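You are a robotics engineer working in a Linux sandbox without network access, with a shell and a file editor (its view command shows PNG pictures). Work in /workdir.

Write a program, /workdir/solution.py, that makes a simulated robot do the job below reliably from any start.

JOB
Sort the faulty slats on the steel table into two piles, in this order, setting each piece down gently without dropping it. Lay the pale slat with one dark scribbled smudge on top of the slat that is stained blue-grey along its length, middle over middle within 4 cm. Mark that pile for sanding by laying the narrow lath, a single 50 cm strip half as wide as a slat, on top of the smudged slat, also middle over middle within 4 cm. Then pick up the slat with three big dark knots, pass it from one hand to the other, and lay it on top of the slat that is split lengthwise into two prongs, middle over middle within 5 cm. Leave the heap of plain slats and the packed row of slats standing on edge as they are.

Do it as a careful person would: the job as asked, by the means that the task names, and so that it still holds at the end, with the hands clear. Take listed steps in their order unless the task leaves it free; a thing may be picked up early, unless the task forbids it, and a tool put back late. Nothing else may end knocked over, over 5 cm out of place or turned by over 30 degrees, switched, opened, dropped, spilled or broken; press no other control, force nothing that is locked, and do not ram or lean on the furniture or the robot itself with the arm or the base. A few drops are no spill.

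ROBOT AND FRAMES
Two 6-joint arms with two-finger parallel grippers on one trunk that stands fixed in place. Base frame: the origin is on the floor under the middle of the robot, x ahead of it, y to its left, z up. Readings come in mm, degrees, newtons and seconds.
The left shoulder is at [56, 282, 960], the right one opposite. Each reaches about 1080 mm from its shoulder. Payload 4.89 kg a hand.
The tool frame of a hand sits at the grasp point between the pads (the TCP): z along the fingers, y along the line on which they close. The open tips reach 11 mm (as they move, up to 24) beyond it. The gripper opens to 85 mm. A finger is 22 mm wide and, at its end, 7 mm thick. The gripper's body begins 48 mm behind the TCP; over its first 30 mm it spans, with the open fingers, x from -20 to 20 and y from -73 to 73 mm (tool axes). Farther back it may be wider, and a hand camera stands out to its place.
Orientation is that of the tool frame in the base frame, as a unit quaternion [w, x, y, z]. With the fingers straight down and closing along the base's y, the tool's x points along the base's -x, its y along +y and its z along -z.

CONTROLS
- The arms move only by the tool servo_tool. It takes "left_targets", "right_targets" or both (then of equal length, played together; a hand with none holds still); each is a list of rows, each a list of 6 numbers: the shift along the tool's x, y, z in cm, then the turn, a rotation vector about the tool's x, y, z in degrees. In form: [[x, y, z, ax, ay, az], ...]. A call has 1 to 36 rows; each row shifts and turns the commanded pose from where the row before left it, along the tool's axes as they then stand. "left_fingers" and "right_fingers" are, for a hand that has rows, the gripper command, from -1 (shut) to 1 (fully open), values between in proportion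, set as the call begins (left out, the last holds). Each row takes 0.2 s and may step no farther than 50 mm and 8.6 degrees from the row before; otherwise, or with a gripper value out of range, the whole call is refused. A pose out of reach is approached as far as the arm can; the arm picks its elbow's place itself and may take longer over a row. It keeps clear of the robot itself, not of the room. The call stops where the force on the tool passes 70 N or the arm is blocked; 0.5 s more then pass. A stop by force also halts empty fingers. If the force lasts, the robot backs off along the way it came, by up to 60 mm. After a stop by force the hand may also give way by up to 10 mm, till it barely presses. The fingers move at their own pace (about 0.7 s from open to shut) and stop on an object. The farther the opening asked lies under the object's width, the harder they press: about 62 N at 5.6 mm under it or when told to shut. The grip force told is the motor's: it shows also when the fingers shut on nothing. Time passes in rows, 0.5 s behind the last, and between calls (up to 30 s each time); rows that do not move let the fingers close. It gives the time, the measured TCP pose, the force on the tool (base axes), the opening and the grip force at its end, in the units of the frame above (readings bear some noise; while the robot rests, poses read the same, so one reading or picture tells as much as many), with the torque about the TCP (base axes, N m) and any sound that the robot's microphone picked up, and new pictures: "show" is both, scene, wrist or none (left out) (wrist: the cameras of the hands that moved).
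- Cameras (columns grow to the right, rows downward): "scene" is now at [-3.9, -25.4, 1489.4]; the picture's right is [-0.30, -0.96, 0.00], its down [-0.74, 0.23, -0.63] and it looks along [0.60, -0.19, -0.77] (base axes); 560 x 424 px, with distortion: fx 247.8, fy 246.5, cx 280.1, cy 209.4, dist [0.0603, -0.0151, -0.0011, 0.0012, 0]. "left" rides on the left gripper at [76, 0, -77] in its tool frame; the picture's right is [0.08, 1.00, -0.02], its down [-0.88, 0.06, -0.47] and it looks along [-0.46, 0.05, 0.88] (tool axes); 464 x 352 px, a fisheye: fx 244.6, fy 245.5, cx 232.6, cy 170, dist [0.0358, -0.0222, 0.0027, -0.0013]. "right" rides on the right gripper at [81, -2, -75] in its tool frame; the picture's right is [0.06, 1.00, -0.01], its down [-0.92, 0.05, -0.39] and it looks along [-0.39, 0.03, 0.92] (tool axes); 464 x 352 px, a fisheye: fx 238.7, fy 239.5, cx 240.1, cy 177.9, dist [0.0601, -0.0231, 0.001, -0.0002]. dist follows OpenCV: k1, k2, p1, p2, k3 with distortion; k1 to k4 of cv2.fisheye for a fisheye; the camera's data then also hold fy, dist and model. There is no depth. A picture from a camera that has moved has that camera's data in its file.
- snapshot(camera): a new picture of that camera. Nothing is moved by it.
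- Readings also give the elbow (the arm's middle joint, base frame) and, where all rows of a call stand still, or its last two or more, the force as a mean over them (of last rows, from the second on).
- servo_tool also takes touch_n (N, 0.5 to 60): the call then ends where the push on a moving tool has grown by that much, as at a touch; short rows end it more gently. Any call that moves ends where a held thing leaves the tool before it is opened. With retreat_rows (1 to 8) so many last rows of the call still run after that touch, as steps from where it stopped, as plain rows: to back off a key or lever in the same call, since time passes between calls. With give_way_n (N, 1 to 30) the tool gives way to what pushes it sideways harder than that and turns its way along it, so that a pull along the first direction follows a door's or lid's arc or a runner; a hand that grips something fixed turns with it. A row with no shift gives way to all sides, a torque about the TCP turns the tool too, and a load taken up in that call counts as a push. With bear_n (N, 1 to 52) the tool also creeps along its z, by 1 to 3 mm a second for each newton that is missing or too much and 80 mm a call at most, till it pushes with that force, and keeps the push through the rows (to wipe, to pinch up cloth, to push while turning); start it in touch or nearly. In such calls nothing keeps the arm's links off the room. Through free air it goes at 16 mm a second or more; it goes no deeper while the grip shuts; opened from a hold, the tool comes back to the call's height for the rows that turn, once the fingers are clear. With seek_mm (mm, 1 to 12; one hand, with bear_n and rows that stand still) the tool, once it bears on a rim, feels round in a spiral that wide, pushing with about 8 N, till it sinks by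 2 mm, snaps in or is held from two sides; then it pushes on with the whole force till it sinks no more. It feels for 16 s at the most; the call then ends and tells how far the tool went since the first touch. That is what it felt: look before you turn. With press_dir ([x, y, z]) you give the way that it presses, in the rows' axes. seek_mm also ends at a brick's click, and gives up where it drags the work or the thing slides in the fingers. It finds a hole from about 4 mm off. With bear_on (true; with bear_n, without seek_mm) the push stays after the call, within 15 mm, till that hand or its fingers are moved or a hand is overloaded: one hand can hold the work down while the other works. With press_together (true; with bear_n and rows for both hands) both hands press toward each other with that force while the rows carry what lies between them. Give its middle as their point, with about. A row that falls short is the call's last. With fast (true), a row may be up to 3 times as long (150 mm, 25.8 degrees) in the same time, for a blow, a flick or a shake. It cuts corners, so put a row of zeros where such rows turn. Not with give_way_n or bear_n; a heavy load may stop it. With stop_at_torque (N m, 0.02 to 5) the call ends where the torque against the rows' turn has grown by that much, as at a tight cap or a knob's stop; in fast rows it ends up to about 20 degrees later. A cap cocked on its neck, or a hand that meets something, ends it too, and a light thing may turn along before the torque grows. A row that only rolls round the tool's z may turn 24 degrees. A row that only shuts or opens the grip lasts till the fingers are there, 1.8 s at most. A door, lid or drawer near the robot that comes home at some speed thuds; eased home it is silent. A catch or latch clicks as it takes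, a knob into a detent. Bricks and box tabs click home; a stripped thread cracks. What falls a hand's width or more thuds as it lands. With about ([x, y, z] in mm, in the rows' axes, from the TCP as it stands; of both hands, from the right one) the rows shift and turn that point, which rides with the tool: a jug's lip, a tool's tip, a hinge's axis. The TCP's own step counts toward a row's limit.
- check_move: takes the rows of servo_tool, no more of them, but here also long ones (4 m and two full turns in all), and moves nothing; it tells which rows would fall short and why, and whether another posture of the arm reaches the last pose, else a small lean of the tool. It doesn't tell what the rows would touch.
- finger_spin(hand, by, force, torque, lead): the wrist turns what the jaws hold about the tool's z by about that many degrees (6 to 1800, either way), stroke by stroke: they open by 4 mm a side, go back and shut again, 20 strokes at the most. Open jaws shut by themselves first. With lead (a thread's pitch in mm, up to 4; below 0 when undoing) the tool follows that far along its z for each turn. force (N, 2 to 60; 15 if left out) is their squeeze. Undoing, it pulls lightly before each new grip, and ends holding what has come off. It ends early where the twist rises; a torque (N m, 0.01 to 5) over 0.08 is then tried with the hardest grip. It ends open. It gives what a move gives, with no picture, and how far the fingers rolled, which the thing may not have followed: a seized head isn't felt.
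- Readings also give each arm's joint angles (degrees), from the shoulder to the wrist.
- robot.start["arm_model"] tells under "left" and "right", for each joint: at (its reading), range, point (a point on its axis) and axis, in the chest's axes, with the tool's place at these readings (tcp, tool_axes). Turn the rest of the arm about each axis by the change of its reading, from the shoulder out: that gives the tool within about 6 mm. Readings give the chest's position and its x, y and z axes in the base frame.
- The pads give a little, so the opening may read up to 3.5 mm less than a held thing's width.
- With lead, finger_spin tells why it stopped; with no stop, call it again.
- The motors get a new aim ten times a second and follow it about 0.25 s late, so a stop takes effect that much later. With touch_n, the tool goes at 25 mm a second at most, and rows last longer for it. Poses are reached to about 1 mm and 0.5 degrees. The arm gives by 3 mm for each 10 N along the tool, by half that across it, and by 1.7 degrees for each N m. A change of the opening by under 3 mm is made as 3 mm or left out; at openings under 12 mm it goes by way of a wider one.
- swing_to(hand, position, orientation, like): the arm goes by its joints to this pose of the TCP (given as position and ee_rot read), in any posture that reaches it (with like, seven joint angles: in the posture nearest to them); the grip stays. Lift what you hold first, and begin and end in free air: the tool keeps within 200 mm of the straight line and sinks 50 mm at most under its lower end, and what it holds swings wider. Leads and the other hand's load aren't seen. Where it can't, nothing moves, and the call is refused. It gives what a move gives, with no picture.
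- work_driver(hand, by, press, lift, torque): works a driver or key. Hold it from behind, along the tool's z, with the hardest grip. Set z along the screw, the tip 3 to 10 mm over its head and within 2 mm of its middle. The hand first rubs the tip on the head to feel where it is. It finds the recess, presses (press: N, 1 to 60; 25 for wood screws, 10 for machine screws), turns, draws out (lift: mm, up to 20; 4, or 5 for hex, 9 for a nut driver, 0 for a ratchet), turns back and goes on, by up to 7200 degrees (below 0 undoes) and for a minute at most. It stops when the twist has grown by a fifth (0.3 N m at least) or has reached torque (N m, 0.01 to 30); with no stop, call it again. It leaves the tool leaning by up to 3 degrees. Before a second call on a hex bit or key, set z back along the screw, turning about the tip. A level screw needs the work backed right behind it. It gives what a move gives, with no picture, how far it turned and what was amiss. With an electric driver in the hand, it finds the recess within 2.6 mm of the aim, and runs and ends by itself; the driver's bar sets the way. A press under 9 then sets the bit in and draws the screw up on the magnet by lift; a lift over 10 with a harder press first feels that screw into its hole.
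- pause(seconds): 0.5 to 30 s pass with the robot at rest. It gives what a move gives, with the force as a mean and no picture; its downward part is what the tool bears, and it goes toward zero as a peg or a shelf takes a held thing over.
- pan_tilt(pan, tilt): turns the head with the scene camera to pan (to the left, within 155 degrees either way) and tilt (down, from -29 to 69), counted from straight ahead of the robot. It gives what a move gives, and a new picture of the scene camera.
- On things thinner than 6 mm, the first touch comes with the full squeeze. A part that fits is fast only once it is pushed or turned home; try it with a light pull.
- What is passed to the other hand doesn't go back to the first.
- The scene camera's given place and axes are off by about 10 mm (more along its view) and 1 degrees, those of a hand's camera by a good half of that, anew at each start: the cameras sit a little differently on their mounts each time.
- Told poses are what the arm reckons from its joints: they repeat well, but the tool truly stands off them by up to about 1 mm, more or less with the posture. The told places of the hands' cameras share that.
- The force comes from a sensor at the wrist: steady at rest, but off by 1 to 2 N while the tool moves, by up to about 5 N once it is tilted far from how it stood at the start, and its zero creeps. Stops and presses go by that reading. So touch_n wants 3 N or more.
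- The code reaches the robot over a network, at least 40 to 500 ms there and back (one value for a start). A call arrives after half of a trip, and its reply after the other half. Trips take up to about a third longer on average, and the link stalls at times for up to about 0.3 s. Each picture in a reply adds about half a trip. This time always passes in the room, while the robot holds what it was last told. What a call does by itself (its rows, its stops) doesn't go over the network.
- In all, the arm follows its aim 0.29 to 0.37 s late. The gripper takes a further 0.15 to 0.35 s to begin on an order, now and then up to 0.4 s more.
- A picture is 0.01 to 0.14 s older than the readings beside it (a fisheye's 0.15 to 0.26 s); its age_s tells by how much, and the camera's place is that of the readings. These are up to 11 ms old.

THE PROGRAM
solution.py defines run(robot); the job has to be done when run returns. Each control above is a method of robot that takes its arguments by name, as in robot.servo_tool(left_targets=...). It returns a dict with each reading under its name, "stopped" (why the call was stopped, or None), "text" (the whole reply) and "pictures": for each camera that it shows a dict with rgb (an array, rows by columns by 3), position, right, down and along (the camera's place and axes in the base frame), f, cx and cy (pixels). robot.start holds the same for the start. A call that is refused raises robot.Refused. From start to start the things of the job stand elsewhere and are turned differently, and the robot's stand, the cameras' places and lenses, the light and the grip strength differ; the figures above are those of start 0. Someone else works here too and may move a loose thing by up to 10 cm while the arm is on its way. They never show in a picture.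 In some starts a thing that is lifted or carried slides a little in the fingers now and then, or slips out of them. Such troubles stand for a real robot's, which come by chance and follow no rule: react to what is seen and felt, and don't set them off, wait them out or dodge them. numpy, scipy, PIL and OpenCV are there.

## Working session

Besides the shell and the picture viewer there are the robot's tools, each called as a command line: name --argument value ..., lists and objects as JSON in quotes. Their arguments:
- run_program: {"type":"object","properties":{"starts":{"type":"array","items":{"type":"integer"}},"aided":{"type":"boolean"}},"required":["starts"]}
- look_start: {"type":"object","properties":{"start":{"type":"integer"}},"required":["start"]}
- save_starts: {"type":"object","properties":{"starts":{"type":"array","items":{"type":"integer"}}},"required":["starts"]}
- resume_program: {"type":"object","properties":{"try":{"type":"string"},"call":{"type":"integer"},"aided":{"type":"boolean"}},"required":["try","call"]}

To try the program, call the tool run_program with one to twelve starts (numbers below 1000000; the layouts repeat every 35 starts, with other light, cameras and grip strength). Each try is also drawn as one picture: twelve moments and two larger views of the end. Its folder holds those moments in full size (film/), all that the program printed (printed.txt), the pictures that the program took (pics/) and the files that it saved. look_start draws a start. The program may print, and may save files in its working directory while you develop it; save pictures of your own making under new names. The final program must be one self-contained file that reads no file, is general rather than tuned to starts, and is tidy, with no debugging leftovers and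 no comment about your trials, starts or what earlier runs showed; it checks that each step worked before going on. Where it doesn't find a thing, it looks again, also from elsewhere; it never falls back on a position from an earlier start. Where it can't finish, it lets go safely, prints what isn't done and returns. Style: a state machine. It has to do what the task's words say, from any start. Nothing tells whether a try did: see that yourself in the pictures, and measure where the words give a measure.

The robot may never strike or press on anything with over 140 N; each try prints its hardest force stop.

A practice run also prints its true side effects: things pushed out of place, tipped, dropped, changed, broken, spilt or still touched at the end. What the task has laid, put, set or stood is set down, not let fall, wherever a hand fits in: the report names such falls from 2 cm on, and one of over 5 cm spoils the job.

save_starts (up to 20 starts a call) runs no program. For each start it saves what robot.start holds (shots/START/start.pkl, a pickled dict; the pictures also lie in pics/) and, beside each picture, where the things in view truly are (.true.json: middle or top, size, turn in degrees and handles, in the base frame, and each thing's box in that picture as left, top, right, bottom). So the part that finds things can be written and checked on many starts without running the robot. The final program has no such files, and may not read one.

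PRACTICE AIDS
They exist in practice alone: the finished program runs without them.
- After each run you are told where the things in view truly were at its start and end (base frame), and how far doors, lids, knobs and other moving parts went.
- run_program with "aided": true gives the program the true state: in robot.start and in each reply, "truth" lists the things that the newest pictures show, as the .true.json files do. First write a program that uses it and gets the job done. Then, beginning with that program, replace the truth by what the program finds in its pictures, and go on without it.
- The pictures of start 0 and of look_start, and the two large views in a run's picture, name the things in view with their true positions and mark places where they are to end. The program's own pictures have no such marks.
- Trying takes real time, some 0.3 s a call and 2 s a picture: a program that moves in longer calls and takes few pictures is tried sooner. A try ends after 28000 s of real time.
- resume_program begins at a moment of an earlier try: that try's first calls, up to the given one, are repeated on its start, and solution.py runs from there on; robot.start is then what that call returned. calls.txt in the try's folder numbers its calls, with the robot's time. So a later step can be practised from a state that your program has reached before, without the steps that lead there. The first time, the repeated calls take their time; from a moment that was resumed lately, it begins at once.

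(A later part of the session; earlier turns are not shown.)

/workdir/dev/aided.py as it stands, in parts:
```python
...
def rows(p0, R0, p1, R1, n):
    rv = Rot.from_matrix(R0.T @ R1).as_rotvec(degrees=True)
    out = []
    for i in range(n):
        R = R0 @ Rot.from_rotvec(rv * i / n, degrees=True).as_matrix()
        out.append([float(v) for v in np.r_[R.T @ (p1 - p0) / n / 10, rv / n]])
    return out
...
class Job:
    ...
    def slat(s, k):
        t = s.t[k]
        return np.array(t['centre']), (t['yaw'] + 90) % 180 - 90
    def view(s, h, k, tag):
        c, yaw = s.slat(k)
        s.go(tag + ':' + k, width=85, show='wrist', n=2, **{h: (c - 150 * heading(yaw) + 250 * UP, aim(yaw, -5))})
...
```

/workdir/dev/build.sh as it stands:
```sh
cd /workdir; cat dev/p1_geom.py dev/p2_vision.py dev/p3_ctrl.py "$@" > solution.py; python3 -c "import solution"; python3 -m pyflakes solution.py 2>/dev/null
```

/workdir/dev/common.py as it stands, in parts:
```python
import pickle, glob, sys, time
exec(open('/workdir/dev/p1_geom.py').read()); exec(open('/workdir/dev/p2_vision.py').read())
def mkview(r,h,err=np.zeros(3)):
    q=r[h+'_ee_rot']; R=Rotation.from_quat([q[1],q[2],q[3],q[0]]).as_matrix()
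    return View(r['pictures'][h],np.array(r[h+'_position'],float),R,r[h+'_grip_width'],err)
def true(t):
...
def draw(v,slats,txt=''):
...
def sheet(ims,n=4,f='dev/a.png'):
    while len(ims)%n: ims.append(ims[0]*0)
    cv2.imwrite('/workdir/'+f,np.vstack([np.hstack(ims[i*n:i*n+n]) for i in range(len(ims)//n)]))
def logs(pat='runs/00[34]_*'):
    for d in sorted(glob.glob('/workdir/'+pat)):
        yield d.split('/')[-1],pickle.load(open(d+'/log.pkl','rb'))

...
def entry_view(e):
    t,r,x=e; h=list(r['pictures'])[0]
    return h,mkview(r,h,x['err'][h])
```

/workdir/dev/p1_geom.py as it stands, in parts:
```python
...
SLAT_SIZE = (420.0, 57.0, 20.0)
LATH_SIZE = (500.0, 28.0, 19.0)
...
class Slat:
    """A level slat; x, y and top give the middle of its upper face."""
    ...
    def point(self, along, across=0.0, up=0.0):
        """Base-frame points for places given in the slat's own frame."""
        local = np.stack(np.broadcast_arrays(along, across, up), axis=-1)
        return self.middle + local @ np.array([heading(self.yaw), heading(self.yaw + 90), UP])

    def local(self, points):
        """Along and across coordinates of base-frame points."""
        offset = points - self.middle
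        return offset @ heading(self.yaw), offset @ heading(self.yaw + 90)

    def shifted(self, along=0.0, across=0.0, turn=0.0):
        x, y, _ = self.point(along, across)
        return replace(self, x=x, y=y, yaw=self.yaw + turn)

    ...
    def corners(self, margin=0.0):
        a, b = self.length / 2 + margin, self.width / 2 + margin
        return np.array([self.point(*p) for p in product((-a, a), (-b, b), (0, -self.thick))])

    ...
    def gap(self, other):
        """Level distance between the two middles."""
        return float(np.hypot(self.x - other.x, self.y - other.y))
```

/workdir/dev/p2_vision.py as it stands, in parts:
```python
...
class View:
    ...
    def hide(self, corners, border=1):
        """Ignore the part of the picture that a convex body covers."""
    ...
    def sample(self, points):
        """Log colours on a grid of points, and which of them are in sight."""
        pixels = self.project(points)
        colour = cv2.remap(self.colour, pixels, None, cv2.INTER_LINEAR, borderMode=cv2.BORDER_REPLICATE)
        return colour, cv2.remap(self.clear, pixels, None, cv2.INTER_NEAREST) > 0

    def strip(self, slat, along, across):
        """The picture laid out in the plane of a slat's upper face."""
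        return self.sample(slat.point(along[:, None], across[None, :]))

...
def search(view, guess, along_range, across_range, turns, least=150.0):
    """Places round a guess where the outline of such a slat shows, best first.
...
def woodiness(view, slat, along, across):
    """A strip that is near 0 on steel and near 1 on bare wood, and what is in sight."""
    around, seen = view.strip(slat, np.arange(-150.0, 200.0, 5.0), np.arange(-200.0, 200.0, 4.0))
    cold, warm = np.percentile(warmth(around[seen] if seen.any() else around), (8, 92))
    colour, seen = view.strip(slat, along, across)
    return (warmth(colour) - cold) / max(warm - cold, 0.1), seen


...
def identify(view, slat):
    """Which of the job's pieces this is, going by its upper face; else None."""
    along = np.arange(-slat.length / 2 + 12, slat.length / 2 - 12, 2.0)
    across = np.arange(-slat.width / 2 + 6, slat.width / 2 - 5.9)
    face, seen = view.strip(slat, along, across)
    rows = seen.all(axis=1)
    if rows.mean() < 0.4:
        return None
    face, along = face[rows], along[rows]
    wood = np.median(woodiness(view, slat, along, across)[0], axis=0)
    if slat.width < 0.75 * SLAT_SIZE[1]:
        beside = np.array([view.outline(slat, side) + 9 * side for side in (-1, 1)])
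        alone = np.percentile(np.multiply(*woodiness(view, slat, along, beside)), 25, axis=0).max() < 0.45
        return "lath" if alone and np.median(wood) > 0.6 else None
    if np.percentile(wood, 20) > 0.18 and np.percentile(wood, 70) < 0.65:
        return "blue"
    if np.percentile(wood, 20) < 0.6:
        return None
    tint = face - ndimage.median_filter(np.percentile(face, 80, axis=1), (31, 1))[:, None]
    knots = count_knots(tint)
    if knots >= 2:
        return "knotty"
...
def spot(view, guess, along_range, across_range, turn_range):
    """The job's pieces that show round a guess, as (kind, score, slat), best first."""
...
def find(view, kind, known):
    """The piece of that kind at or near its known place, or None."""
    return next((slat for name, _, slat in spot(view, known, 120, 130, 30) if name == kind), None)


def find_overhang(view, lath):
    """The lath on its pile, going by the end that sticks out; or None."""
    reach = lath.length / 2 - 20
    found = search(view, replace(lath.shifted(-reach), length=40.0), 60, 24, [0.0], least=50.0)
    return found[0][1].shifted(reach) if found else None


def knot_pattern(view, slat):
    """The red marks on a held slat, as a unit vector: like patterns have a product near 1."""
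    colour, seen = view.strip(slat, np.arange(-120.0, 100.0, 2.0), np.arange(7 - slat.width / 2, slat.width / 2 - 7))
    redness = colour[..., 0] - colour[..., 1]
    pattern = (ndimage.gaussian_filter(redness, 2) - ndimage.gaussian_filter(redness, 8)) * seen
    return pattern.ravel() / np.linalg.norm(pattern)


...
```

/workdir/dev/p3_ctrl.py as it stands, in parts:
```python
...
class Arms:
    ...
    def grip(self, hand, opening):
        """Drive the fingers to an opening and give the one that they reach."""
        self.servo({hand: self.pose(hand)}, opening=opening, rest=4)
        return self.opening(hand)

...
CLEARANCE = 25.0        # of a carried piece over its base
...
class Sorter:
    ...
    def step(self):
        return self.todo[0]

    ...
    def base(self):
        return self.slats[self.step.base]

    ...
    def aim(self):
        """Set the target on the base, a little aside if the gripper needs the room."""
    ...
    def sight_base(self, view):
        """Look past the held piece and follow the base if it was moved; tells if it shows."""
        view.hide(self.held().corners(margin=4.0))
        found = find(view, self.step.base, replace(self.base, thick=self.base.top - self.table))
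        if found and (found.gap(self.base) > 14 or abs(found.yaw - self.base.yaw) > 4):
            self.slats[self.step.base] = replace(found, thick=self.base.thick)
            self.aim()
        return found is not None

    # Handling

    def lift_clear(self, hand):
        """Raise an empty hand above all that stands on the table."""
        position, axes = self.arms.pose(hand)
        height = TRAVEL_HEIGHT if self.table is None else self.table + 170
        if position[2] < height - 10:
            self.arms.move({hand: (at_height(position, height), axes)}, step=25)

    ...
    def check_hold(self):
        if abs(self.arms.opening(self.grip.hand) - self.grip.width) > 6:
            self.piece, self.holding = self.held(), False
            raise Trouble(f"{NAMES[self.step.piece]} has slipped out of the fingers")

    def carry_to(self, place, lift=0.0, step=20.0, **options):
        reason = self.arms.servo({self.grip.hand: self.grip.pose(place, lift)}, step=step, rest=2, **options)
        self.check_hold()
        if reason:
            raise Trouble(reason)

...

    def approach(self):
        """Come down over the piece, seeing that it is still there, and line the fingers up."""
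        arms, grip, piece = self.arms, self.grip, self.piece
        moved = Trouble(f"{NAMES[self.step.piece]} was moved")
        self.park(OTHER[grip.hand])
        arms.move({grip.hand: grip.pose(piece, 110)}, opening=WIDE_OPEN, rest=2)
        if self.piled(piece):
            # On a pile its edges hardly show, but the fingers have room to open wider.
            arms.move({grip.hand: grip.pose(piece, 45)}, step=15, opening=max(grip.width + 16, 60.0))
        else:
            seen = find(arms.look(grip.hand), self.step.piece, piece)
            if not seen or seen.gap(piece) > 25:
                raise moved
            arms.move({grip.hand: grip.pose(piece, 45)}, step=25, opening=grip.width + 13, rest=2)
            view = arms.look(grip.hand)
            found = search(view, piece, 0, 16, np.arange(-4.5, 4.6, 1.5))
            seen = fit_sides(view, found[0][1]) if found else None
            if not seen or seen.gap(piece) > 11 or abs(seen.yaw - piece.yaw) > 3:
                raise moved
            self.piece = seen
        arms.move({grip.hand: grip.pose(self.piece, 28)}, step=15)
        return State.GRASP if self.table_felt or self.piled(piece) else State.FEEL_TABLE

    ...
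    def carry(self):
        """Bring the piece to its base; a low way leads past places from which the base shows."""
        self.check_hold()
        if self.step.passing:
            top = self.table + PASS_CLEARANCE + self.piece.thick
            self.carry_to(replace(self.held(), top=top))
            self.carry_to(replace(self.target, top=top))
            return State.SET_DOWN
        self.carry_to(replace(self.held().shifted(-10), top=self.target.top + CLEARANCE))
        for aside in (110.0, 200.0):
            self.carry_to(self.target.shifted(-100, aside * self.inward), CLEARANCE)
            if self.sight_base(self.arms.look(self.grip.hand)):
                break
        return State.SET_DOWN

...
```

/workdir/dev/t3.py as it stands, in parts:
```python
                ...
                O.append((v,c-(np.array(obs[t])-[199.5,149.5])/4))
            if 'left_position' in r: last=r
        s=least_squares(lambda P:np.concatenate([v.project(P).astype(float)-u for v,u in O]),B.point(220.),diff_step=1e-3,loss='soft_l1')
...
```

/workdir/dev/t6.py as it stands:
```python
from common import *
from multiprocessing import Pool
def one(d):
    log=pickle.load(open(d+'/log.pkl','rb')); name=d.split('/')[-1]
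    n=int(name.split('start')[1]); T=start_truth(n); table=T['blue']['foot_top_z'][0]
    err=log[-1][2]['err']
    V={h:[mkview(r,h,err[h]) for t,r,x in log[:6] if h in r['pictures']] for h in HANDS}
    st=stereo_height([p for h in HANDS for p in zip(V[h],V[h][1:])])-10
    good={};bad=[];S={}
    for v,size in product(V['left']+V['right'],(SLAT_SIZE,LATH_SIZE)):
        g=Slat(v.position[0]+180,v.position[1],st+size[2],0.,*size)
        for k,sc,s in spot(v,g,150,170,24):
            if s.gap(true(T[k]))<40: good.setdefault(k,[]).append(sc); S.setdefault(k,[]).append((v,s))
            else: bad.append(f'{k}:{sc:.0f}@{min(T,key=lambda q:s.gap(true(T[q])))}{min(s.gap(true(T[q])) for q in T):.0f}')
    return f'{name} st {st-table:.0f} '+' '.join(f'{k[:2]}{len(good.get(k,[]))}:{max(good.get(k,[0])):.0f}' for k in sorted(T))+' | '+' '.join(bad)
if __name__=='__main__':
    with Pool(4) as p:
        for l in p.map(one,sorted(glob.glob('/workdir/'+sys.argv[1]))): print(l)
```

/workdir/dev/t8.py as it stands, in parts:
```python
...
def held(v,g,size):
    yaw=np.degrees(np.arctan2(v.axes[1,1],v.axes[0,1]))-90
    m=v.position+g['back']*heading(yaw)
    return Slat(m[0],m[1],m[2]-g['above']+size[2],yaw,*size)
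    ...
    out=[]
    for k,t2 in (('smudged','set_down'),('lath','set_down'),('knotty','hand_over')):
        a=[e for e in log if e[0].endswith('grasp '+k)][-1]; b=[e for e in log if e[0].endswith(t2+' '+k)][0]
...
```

run_program --starts '[46,47,48,49]'

```text
start 46: the program ran to its end; ended at 229 s after 131 calls; force stops 0; side effects: none; picture: runs/010_start46/film.png
truly, at the start (base frame, mm): grubby slat middle [865.0, 126.0, 791.0], turned -1.0 degrees; blue-stained slat middle [853.0, 219.0, 788.0], turned 0.0 degrees; narrow lath middle [848.0, 36.0, 790.0], turned 1.0 degrees; slat with big knots middle [874.0, -142.0, 788.0], turned 2.0 degrees; split slat middle [864.0, -47.0, 788.0], turned -2.0 degrees; stacked slat middle [736.0, 362.0, 856.0], turned 1.0 degrees; stacked slat middle [752.0, 323.0, 858.0], turned 1.0 degrees; stacked slat middle [755.0, 342.0, 857.0], turned 1.0 degrees; stacked slat middle [747.0, 402.0, 857.0], turned 1.0 degrees; stacked slat middle [776.0, 304.0, 856.0], turned 1.0 degrees; stacked slat middle [762.0, 383.0, 857.0], turned 1.0 degrees; stacked slat middle [756.0, 422.0, 857.0], turned 1.0 degrees; stacked slat middle [758.0, 442.0, 857.0], turned 1.0 degrees; stacked slat middle [754.0, 461.0, 857.0], turned 1.0 degrees; stacked slat middle [753.0, 362.0, 804.0], turned 1.0 degrees; stacked slat middle [774.0, 343.0, 804.0], turned 1.0 degrees
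truly, at the end (base frame, mm): grubby slat middle [832.0, 211.0, 808.0], turned 1.0 degrees; blue-stained slat middle [853.0, 218.0, 788.0], turned 0.0 degrees; narrow lath middle [810.0, 209.0, 827.0], turned 0.0 degrees; slat with big knots middle [854.0, -49.0, 808.0], turned 177.0 degrees; split slat middle [864.0, -47.0, 788.0], turned -2.0 degrees; stacked slat middle [736.0, 362.0, 856.0], turned 1.0 degrees; stacked slat middle [747.0, 402.0, 857.0], turned 1.0 degrees; stacked slat middle [756.0, 422.0, 857.0], turned 1.0 degrees; stacked slat middle [754.0, 461.0, 857.0], turned 1.0 degrees; stacked slat middle [758.0, 442.0, 857.0], turned 1.0 degrees; stacked slat middle [762.0, 383.0, 857.0], turned 1.0 degrees; stacked slat middle [755.0, 342.0, 857.0], turned 1.0 degrees; stacked slat middle [752.0, 323.0, 858.0], turned 1.0 degrees; short wide slat middle [683.0, 647.0, 892.0], turned 14.0 degrees; stacked slat middle [777.0, 501.0, 857.0], turned 1.0 degrees; stacked slat middle [774.0, 521.0, 856.0], turned 1.0 degrees
INSPECT: the lath isn't where it was
Not found: the lath.
Done: the smudged slat on the blue-stained slat.
Not done: the lath on the smudged slat.
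Done: the slat with three knots on the split slat.

start 47: the program ran to its end; ended at 415 s after 276 calls; force stops 0; side effects: none; picture: runs/010_start47/film.png
truly, at the start (base frame, mm): grubby slat middle [887.0, 69.0, 790.0], turned -1.0 degrees; blue-stained slat middle [864.0, 170.0, 788.0], turned -2.0 degrees; narrow lath middle [853.0, -14.0, 789.0], turned 0.0 degrees; slat with big knots middle [879.0, -186.0, 788.0], turned 1.0 degrees; split slat middle [861.0, -96.0, 788.0], turned 2.0 degrees; wooden slat middle [904.0, -383.0, 798.0], turned 19.0 degrees; stacked slat middle [765.0, 276.0, 857.0], turned 0.0 degrees; stacked slat middle [751.0, 316.0, 856.0], turned 0.0 degrees; stacked slat middle [769.0, 295.0, 857.0], turned 0.0 degrees; stacked slat middle [789.0, 257.0, 856.0], turned 0.0 degrees; stacked slat middle [762.0, 355.0, 857.0], turned 0.0 degrees; stacked slat middle [778.0, 336.0, 856.0], turned 0.0 degrees; stacked slat middle [773.0, 375.0, 857.0], turned 0.0 degrees; stacked slat middle [768.0, 316.0, 804.0], turned 0.0 degrees; stacked slat middle [775.0, 395.0, 857.0], turned 0.0 degrees; stacked slat middle [792.0, 257.0, 804.0], turned 0.0 degrees
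truly, at the end (base frame, mm): grubby slat middle [845.0, 167.0, 808.0], turned -2.0 degrees; blue-stained slat middle [864.0, 170.0, 788.0], turned -2.0 degrees; narrow lath middle [824.0, 169.0, 827.0], turned -2.0 degrees; slat with big knots middle [846.0, -103.0, 808.0], turned -179.0 degrees; split slat middle [861.0, -96.0, 788.0], turned 2.0 degrees; short wide slat middle [707.0, 602.0, 892.0], turned 12.0 degrees; stacked slat middle [771.0, 414.0, 857.0], turned 0.0 degrees; stacked slat middle [762.0, 355.0, 857.0], turned 0.0 degrees; stacked slat middle [775.0, 395.0, 857.0], turned 0.0 degrees; stacked slat middle [773.0, 375.0, 857.0], turned 0.0 degrees; stacked slat middle [751.0, 316.0, 856.0], turned 0.0 degrees; short wooden slat middle [690.0, 655.0, 905.0], turned 12.0 degrees; stacked slat middle [778.0, 336.0, 856.0], turned 0.0 degrees; stacked slat middle [796.0, 453.0, 856.0], turned 0.0 degrees; stacked slat middle [779.0, 513.0, 856.0], turned 0.0 degrees; stacked slat middle [794.0, 473.0, 856.0], turned 0.0 degrees
INSPECT: the lath isn't where it was
INSPECT: the lath isn't where it was
INSPECT: the lath isn't where it was
INSPECT: the lath isn't where it was
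INSPECT: the lath isn't where it was
INSPECT: the lath isn't where it was
INSPECT: the lath isn't where it was
INSPECT: the lath isn't where it was
Done: the smudged slat on the blue-stained slat.
Not done: the lath on the smudged slat.
Done: the slat with three knots on the split slat.

start 48: the program ran to its end; ended at 270 s after 131 calls; force stops 0; side effects: none; picture: runs/010_start48/film.png
truly, at the start (base frame, mm): grubby slat middle [798.0, 204.0, 802.0], turned 7.0 degrees; blue-stained slat middle [797.0, 305.0, 799.0], turned 6.0 degrees; narrow lath middle [797.0, 118.0, 801.0], turned 6.0 degrees; slat with big knots middle [834.0, -61.0, 799.0], turned 9.0 degrees; split slat middle [813.0, 44.0, 801.0], turned 9.0 degrees; stacked slat middle [658.0, 434.0, 867.0], turned 6.0 degrees; stacked slat middle [677.0, 396.0, 869.0], turned 6.0 degrees; stacked slat middle [679.0, 416.0, 868.0], turned 6.0 degrees; stacked slat middle [703.0, 380.0, 868.0], turned 6.0 degrees; stacked slat middle [665.0, 475.0, 868.0], turned 6.0 degrees; stacked slat middle [682.0, 457.0, 868.0], turned 6.0 degrees; stacked slat middle [673.0, 495.0, 868.0], turned 6.0 degrees; stacked slat middle [675.0, 436.0, 815.0], turned 6.0 degrees; stacked slat middle [673.0, 515.0, 868.0], turned 6.0 degrees; stacked slat middle [705.0, 380.0, 815.0], turned 6.0 degrees; stacked slat middle [697.0, 418.0, 815.0], turned 6.0 degrees
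truly, at the end (base frame, mm): grubby slat middle [779.0, 296.0, 819.0], turned 5.0 degrees; blue-stained slat middle [797.0, 305.0, 799.0], turned 6.0 degrees; narrow lath middle [758.0, 293.0, 840.0], turned 4.0 degrees; slat with big knots middle [799.0, 39.0, 821.0], turned -173.0 degrees; split slat middle [813.0, 44.0, 801.0], turned 8.0 degrees; stacked slat middle [658.0, 434.0, 867.0], turned 6.0 degrees; stacked slat middle [677.0, 396.0, 869.0], turned 6.0 degrees; stacked slat middle [679.0, 416.0, 868.0], turned 6.0 degrees; stacked slat middle [665.0, 475.0, 868.0], turned 6.0 degrees; stacked slat middle [682.0, 457.0, 868.0], turned 6.0 degrees; stacked slat middle [673.0, 495.0, 868.0], turned 6.0 degrees; stacked slat middle [673.0, 515.0, 868.0], turned 6.0 degrees; stacked slat middle [703.0, 380.0, 868.0], turned 6.0 degrees; stacked slat middle [667.0, 534.0, 868.0], turned 6.0 degrees; stacked slat middle [675.0, 436.0, 815.0], turned 6.0 degrees; stacked slat middle [702.0, 557.0, 867.0], turned 6.0 degrees
INSPECT: the lath isn't where it was
Not found: the lath.
Done: the smudged slat on the blue-stained slat.
Not done: the lath on the smudged slat.
Done: the slat with three knots on the split slat.

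start 49: the program ran to its end; ended at 231 s after 131 calls; force stops 0; side effects: none; picture: runs/010_start49/film.png
truly, at the start (base frame, mm): grubby slat middle [793.0, 42.0, 773.0], turned 2.0 degrees; blue-stained slat middle [799.0, 129.0, 771.0], turned 1.0 degrees; narrow lath middle [783.0, -49.0, 772.0], turned 0.0 degrees; slat with big knots middle [804.0, -215.0, 771.0], turned 2.0 degrees; split slat middle [796.0, -123.0, 772.0], turned -3.0 degrees; stacked slat middle [682.0, 276.0, 838.0], turned 0.0 degrees; stacked slat middle [700.0, 256.0, 838.0], turned 0.0 degrees; stacked slat middle [696.0, 237.0, 839.0], turned 0.0 degrees; stacked slat middle [708.0, 295.0, 838.0], turned 0.0 degrees; stacked slat middle [693.0, 315.0, 838.0], turned 0.0 degrees; stacked slat middle [703.0, 334.0, 839.0], turned 0.0 degrees; stacked slat middle [725.0, 209.0, 838.0], turned 2.0 degrees; stacked slat middle [705.0, 354.0, 839.0], turned 0.0 degrees; stacked slat middle [702.0, 373.0, 839.0], turned 0.0 degrees; stacked slat middle [739.0, 391.0, 838.0], turned 0.0 degrees; stacked slat middle [726.0, 411.0, 838.0], turned 0.0 degrees
truly, at the end (base frame, mm): grubby slat middle [780.0, 122.0, 791.0], turned 0.0 degrees; blue-stained slat middle [799.0, 129.0, 771.0], turned 1.0 degrees; narrow lath middle [760.0, 123.0, 809.0], turned 1.0 degrees; slat with big knots middle [790.0, -125.0, 792.0], turned 176.0 degrees; split slat middle [795.0, -123.0, 772.0], turned -3.0 degrees; short wide slat middle [638.0, 558.0, 873.0], turned 13.0 degrees; short wooden slat middle [621.0, 610.0, 886.0], turned 13.0 degrees; stacked slat middle [702.0, 373.0, 839.0], turned 0.0 degrees; stacked slat middle [709.0, 470.0, 838.0],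 turned 0.0 degrees; stacked slat middle [705.0, 354.0, 839.0], turned 0.0 degrees; stacked slat middle [724.0, 431.0, 838.0], turned 0.0 degrees; stacked slat middle [726.0, 411.0, 838.0], turned 0.0 degrees; stacked slat middle [703.0, 334.0, 839.0], turned 0.0 degrees; stacked slat middle [693.0, 315.0, 838.0], turned 0.0 degrees; stacked slat middle [715.0, 490.0, 838.0], turned 0.0 degrees; stacked slat middle [713.0, 509.0, 838.0], turned 0.0 degrees
INSPECT: the lath isn't where it was
Not found: the lath.
Done: the smudged slat on the blue-stained slat.
Not done: the lath on the smudged slat.
Done: the slat with three knots on the split slat.
```

```bash
cd /workdir/dev; cat > t9.py <<'E'
from common import *
ims=[]
for name,log in logs(sys.argv[1]):
    es=[e for e in log if e[0].endswith('verify lath') or (e[0].endswith('inspect lath') and e[2]['slats']['lath']['top']>e[2]['table']+40)]
    e=es[0]; h,v=entry_view(e); l=Slat(**e[2]['slats']['lath'])
    reach=l.length/2-20
    f=search(v,replace(l.shifted(-reach),length=40.),60,24,[0.],least=0.)
    print(name,[(round(sc),np.round(l.local(s.shifted(reach).middle)).tolist()) for sc,s in f[:3]])
    ims.append(draw(v,[s for _,s in f[:1]],name))
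sheet(ims[-8:])
E
python3 t9.py 'runs/0[01][5680]_*'
```

```text
005_start13 [(71, [4.0, -4.0]), (27, [60.0, -8.0]), (15, [60.0, 20.0])]
005_start15 [(68, [4.0, 0.0]), (3, [60.0, -14.0])]
006_start14 [(68, [4.0, -2.0]), (2, [60.0, -14.0])]
006_start16 [(71, [8.0, 0.0]), (10, [60.0, -14.0])]
006_start17 [(73, [8.0, 2.0]), (9, [60.0, -14.0])]
006_start18 [(73, [4.0, 0.0]), (5, [60.0, -16.0])]
006_start19 [(69, [4.0, -2.0])]
006_start35 [(71, [4.0, 2.0]), (8, [60.0, -14.0])]
006_start36 [(72, [4.0, 0.0]), (12, [60.0, -14.0])]
006_start37 [(74, [8.0, 0.0])]
008_start38 [(67, [8.0, 0.0]), (1, [60.0, -14.0])]
008_start39 [(70, [8.0, 0.0]), (7, [56.0, -14.0])]
008_start40 [(75, [8.0, -2.0])]
008_start41 [(72, [8.0, -2.0]), (1, [60.0, -16.0])]
008_start42 [(69, [8.0, -0.0]), (6, [60.0, -14.0])]
008_start43 [(68, [8.0, 0.0]), (6, [60.0, -14.0])]
008_start44 [(71, [0.0, -2.0]), (7, [60.0, -14.0])]
008_start45 [(72, [8.0, -0.0]), (3, [60.0, -14.0])]
010_start46 [(69, [8.0, -2.0]), (1, [60.0, -16.0])]
010_start47 [(67, [8.0, -0.0]), (4, [60.0, -14.0])]
010_start48 [(72, [8.0, 2.0]), (11, [60.0, -14.0])]
010_start49 [(71, [8.0, -2.0]), (3, [60.0, -14.0]), (1, [-60.0, -4.0])]
```

View /workdir/dev/a.png

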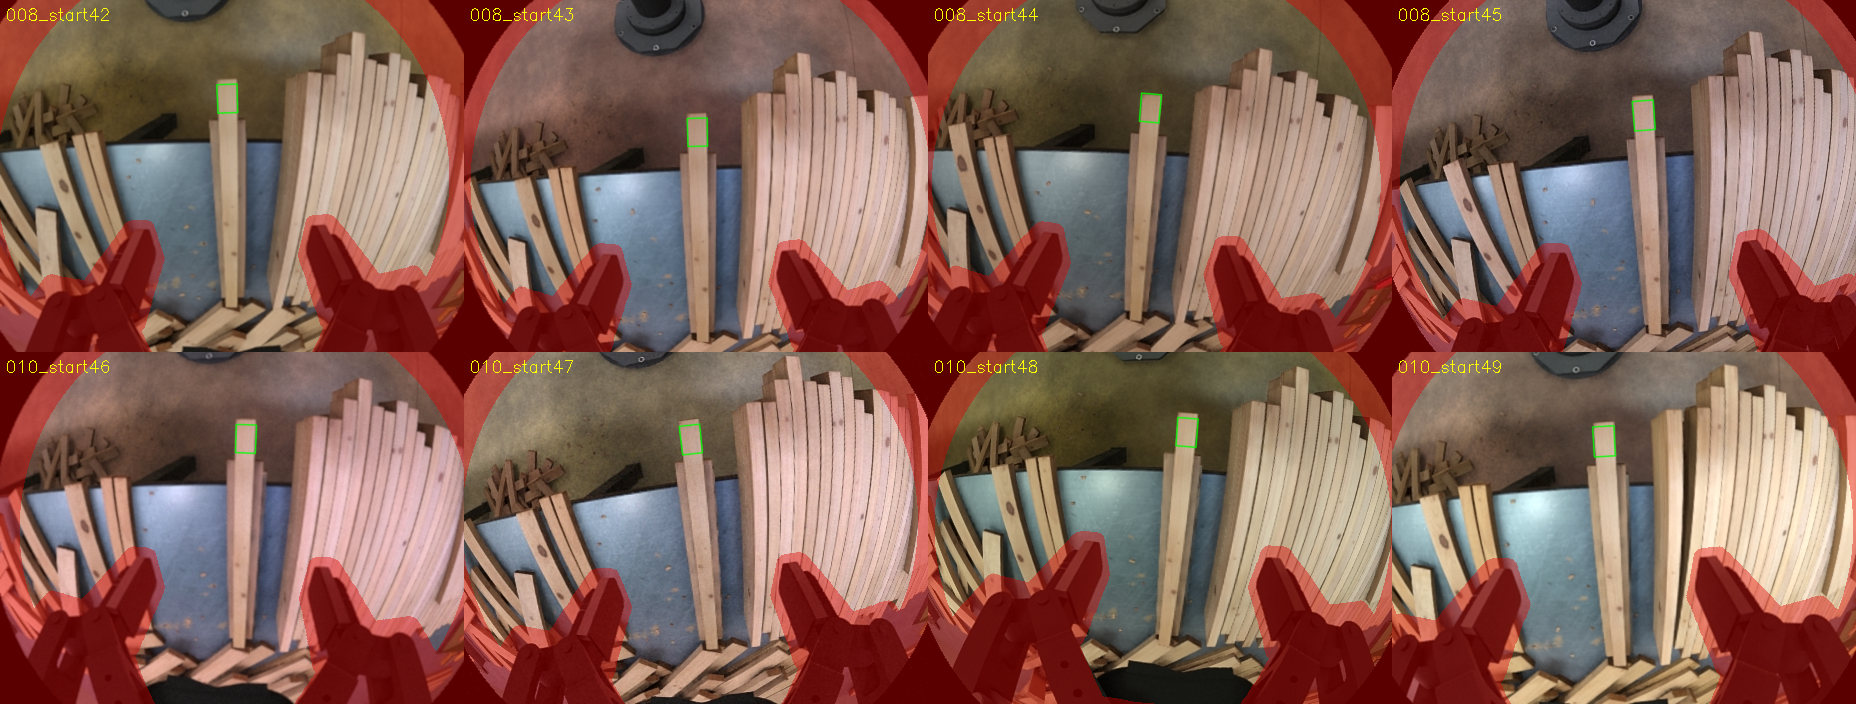

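```bash
cd /workdir; python3 - <<'E'
p='dev/p2_vision.py'; s=open(p).read()
old=s[s.index("    reach = lath.length / 2 - 20"):s.index("def knot_pattern")]
new='''    reach = lath.length / 2 - 26  # to a 40 mm stretch that begins just inside the end
    found = search(view, replace(lath.shifted(-reach), length=40.0), 60, 24, [0.0], least=40.0)
    return replace(found[0][1].shifted(reach), length=lath.length) if found else None


'''
s=s.replace(old,new)
s=s.replace('''        alone = np.percentile(np.multiply(*woodiness(view, slat, along, beside)), 25, axis=0).max() < 0.45
''','''        flanks, seen = woodiness(view, slat, along, beside)
        alone = np.all((seen & (flanks < 0.45)).sum(axis=0) > 0.3 * seen.sum(axis=0) - 5)
''')
open(p,'w').write(s)
E
cd dev; python3 t6.py 'runs/0[01][5680]_*' | grep -o 'start.. st [-0-9]*\|la[0-9]:[0-9]*\|lath:[^ ]*' | tr '\n' ' '; echo
cat > t10.py <<'E'
from common import *
from t8 import held
ims=[]
BASE=dict(smudged='blue',lath='smudged',knotty='split')
for name,log in logs(sys.argv[1]):
    for e in log:
        t,r,x=e; k=t.split()[-1]
        if not(' carry ' in t or ' hand_over ' in t and x['grip']['hand']=='left'): continue
        h,v=entry_view(e); b=Slat(**x['slats'][BASE[k]]); b=replace(b,thick=b.top-x['table'])
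        gh=x['grip']['hand']; q=r[gh+'_ee_rot']
        class P: position=np.array(r[gh+'_position']); axes=Rotation.from_quat([*q[1:],q[0]]).as_matrix()
        v.hide(held(P,x['grip'],LATH_SIZE if k=='lath' else SLAT_SIZE).corners(4))
        raw=search(v,b,120,130,np.arange(-30,30.1,1.5))
        f=spot(v,b,120,130,30)
        print(name,t,'raw',[(round(sc),np.round(b.local(s.middle)).tolist()) for sc,s in raw[:3]],[(n,round(sc),np.round(b.local(s.middle)).tolist(),round(s.yaw-b.yaw,1)) for n,sc,s in f[:3]])
        ims.append(draw(v,[s for n,_,s in f if n==BASE[k]][:1],name))
sheet(ims[:16])
E
sed -i 's/^for name,log in logs(sys.argv\[1\]):/for name,log in (logs(sys.argv[1]) if __name__=="__main__" else []):/' t8.py; python3 t10.py 'runs/010*' | sed 's/np.float64//g'
```

```text
010_start46 29 carry smudged raw [(288, [4.0, -0.0])] []
010_start46 31 carry smudged raw [(224, [-120.0, -1.0])] []
010_start46 53 carry lath raw [(254, [8.0, 2.0])] []
010_start46 55 carry lath raw [(205, [20.0, -5.0])] []
010_start46 87 hand_over knotty raw [(526, [-8.0, -2.0]), (154, [-13.0, 36.0])] [('split', 526, [-6.0, -1.0], (0.2))]
010_start47 29 carry smudged raw [(278, [8.0, -2.0])] []
010_start47 31 carry smudged raw [(196, [-120.0, -3.0])] []
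010_start47 53 carry lath raw [(277, [4.0, 0.0])] []
010_start47 55 carry lath raw [(233, [-120.0, -4.0])] []
010_start47 87 hand_over knotty raw [(484, [0.0, 0.0])] []
010_start48 29 carry smudged raw [(211, [8.0, 6.0])] []
010_start48 31 carry smudged raw [] []
010_start48 53 carry lath raw [(213, [8.0, 4.0])] []
010_start48 55 carry lath raw [(153, [32.0, -2.0])] []
010_start48 87 hand_over knotty raw [(512, [-0.0, 2.0])] [('split', 512, [1.0, 1.0], (0.2))]
010_start49 29 carry smudged raw [(232, [4.0, -0.0])] []
010_start49 31 carry smudged raw [(184, [-120.0, 0.0])] []
010_start49 53 carry lath raw [(207, [4.0, 2.0])] []
010_start49 55 carry lath raw [(184, [16.0, -2.0])] []
010_start49 87 hand_over knotty raw [(506, [0.0, 0.0])] []multiprocessing.pool.RemoteTraceback: 
"""
Traceback (most recent call last):
  File "/workdir/dev/t6.py", line 5, in one
    n=int(name.split('start')[1]); T=start_truth(n); table=T['blue']['foot_top_z'][0]
                                                           ~^^^^^^^^
KeyError: 'blue'
"""

The above exception was the direct cause of the following exception:

Traceback (most recent call last):
  File "/workdir/dev/t6.py", line 18, in <module>
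    for l in p.map(one,sorted(glob.glob('/workdir/'+sys.argv[1]))): print(l)
             ~~~~~^^^^^^^^^^^^^^^^^^^^^^^^^^^^^^^^^^^^^^^^^^^^^^^^
KeyError: 'blue'
```

View /workdir/dev/a.png

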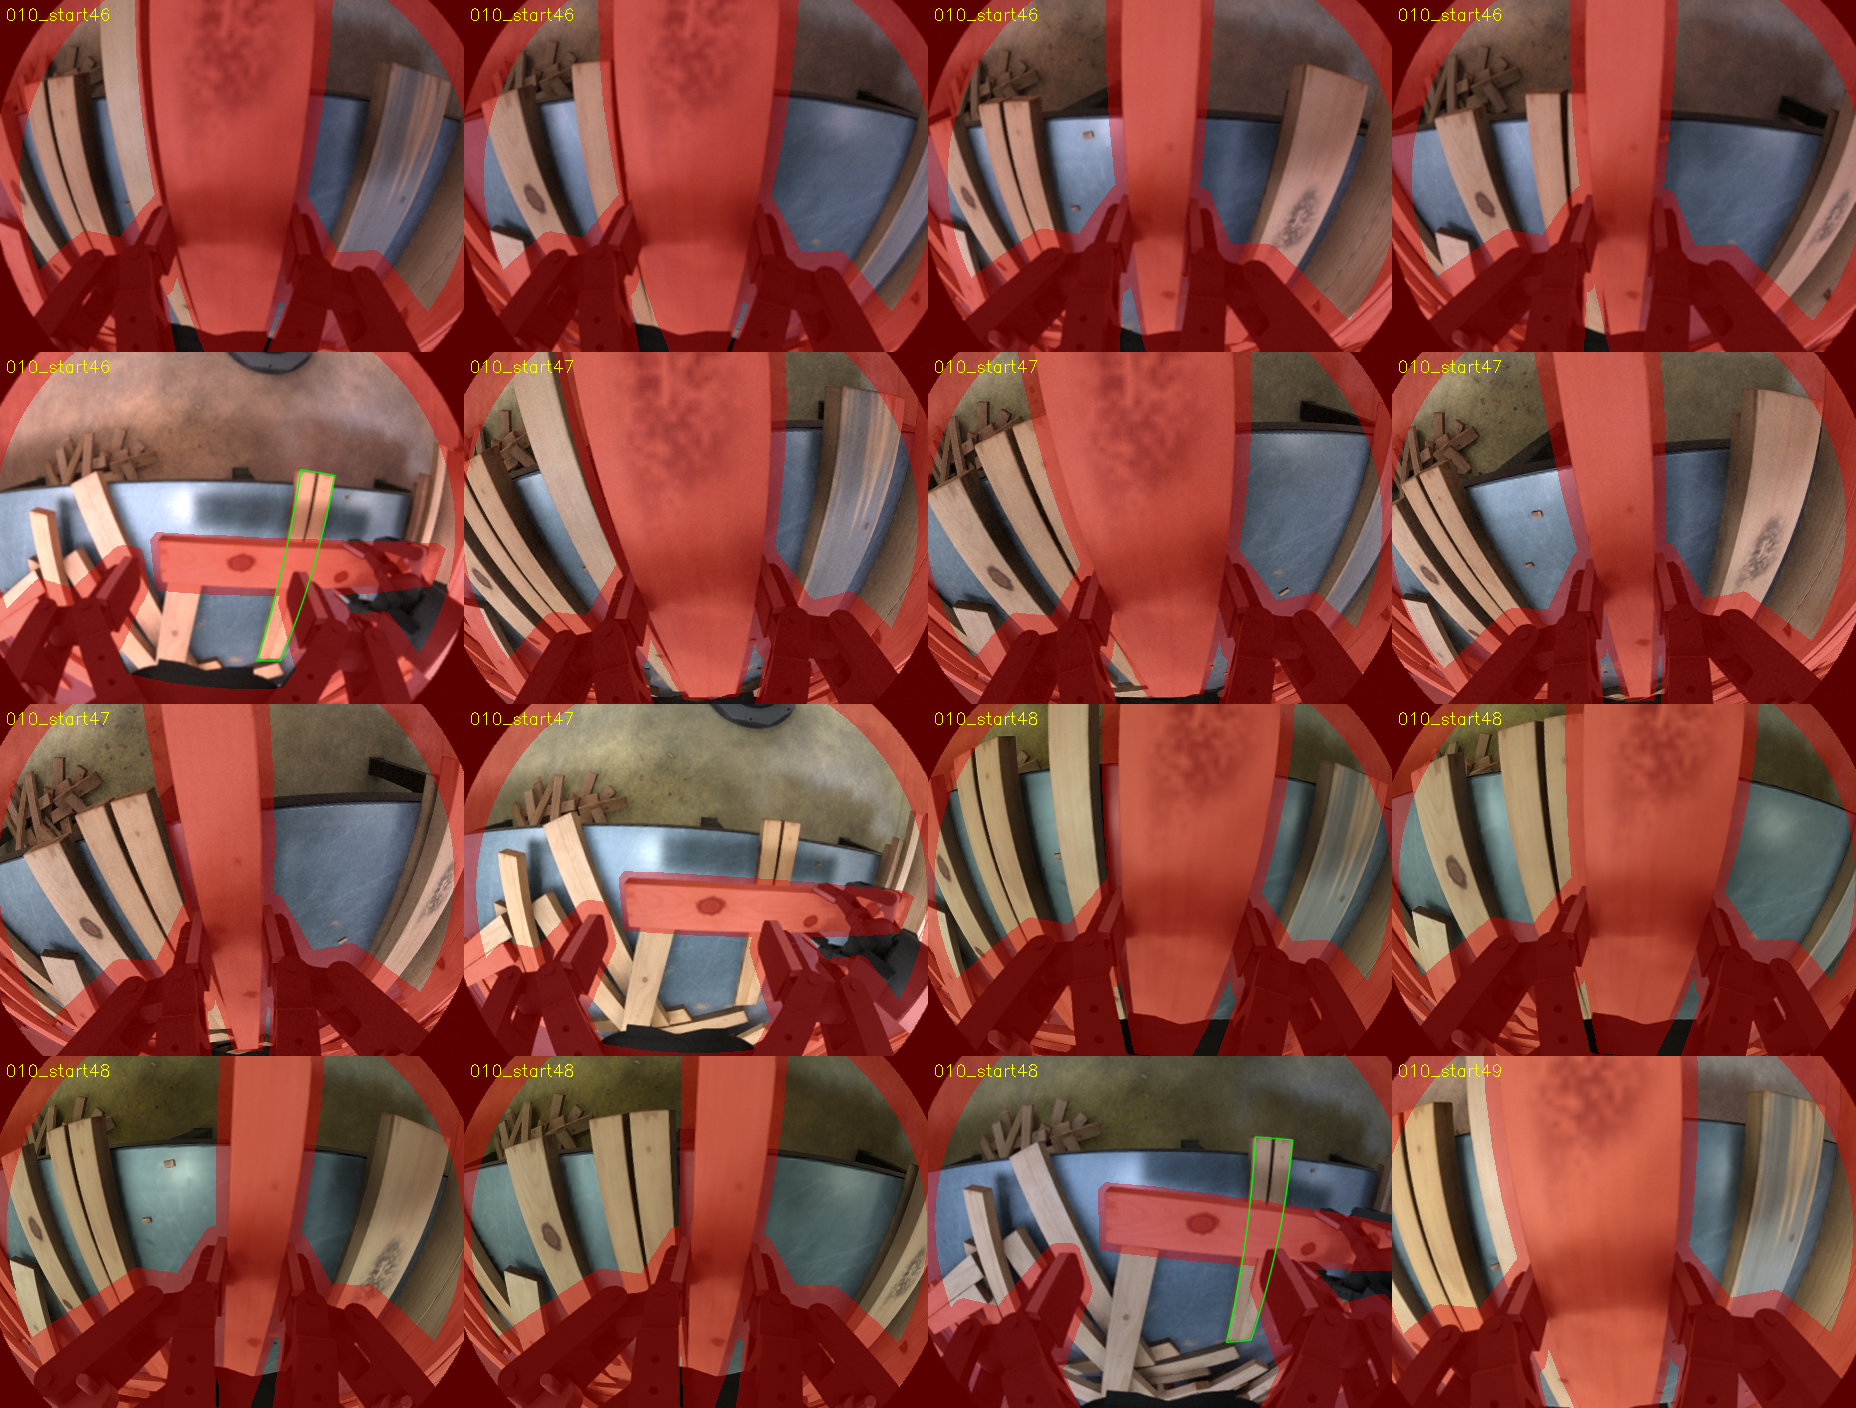

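```bash
cd /workdir; python3 - <<'E'
p='dev/p2_vision.py'; s=open(p).read()
s=s.replace("    if rows.mean() < 0.4:","    if rows.mean() < 0.2:")
s=s.replace('''    def strip(self, slat, along, across):''','''    def shows(self, point):
        return bool(self.sample(point[None, None])[1].all())

    def strip(self, slat, along, across):''')
open(p,'w').write(s)
p='dev/p3_ctrl.py'; s=open(p).read()
old=s[s.index("        found = find(view, self.step.base, replace"):s.index("    # Handling")]
new='''        pile = replace(self.base, thick=self.base.top - self.table)
        outlines = search(view, pile, 120, 40, np.arange(-4.5, 4.6, 1.5), least=100.0)
        if any(slat.gap(pile) < 17 for _, slat in outlines):
            return True
        found = find(view, self.step.base, pile)
        if not found or not view.shows(found.point(-found.length / 2 - 8)):
            return False
        self.slats[self.step.base] = replace(found, thick=self.base.thick)
        self.aim()
        return True

'''
s=s.replace(old,new)
s=s.replace('''        for aside in (110.0, 200.0):
            self.carry_to(self.target.shifted(-100, aside * self.inward), CLEARANCE)
''','''        for aside, back in product((105.0, 175.0), (120.0, 180.0)):
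            viewpoint = self.base.shifted(-back, aside * self.inward)
            self.carry_to(replace(self.target, x=viewpoint.x, y=viewpoint.y), CLEARANCE)
''')
open(p,'w').write(s)
E
cat > dev/p5_hook.py <<'E'


# ---- simulated troubles (development only); the case is chosen by the start's left-hand position
def _hook(tap, job):
    import json
    key = str([round(v) for v in tap.start['left_position']])
    case = CASES.get(key, [])
    print('CASE', case)
    arms = job.arms
    def once(name, piece, action, before=True):
        f = getattr(job, name); fired = []
        def g(*a, **k):
            if not fired and job.todo and job.step.piece == piece:
                fired.append(1)
                if before: action()
                else:
                    r = f(*a, **k); action(); return r
            return f(*a, **k)
        setattr(job, name, g)
    def drop():
        h = job.grip.hand
        arms.grip(h, job.grip.width + 12); arms.grip(h, 0.0)
    for c in case:
        what, piece = c[:2]
        if what == 'drop':      # let go at an offset from the target
            def act(c=c):
                top = max(job.held().top, job.target.top + CLEARANCE)
                job.carry_to(replace(job.held(), top=top))
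                job.carry_to(replace(job.target.shifted(*c[2:5]), top=top)); drop(); job.check_hold()
            once('carry', piece, act)
        if what == 'dropgiver':
            def act(c=c):
                top = job.table + 130
                job.carry_to(replace(job.held(), top=top))
                job.carry_to(replace(job.target.shifted(*c[2:5]), top=top)); drop(); job.check_hold()
            once('hand_over', piece, act)
        if what == 'base':      # the base is believed to lie elsewhere
            def act(c=c):
                job.slats[job.step.base] = job.base.shifted(*c[2:5]); job.wall = None if job.wall is None or c[3] > 0 else job.wall; job.aim()
            once('grasp', piece, act, False)
        if what == 'piece':
            def act(c=c):
                job.slats[job.step.piece] = job.piece.shifted(*c[2:5])
            once('approach', piece, act)
        if what == 'slide':     # the piece sits farther along in the fingers than believed
            def act(c=c):
                job.grip = replace(job.grip, back=job.grip.back + c[2])
            once('carry', piece, act)
E
cat > dev/cases.py <<'E'
import pickle,sys,json
cases=eval(sys.argv[1]); out={}
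for n,c in cases.items():
    st=pickle.load(open(f'/workdir/shots/{n}/start.pkl','rb'))
    out[str([round(v) for v in st['left_position']])]=c
assert len(out)==len(cases)
open('/workdir/dev/p6_cases.py','w').write('CASES = '+repr(out)+'\n')
E
python3 dev/cases.py "{0:[('base','smudged',60,0,0),('base','lath',0,25,0),('base','knotty',30,-60,8)], 1:[('piece','smudged',50,0,0),('piece','lath',0,40,0),('piece','knotty',60,-50,10),('slide','smudged',30),('slide','lath',25),('slide','knotty',40)], 2:[('drop','smudged',0,-38,0),('drop','lath',-60,-90,12),('dropgiver','knotty',-95,0,90)], 3:[('drop','smudged',0,-12,3),('drop','lath',0,-30,0),('drop','knotty',-60,0,-55)]}"
sh dev/build.sh dev/p4_log.py dev/p5_hook.py dev/p6_cases.py
cd dev; python3 t6.py 'runs/00[568]_*' | grep -o 'start.. st [-0-9]*\|la[0-9]:[0-9]*\|lath:[^ ]*\|[a-z]*:[5-9][0-9][0-9]@[^ ]*' | tr '\n' ' '
```

```text
start13 st 1 la3:900 start15 st 4 la4:906 start14 st 5 la4:874 start16 st 0 la4:925 start17 st 1 la4:895 start18 st -1 la3:902 start19 st 2 la3:867 start35 st -1 la4:894 start36 st -1 la3:869 start37 st 3 la4:898 start38 st 0 la4:862 start39 st 3 la4:919 start40 st 1 la3:873 start41 st 0 la3:856 start42 st 2 la3:872 start43 st 1 la3:915 start44 st 2 la4:893 start45 st 1 la4:952 
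```

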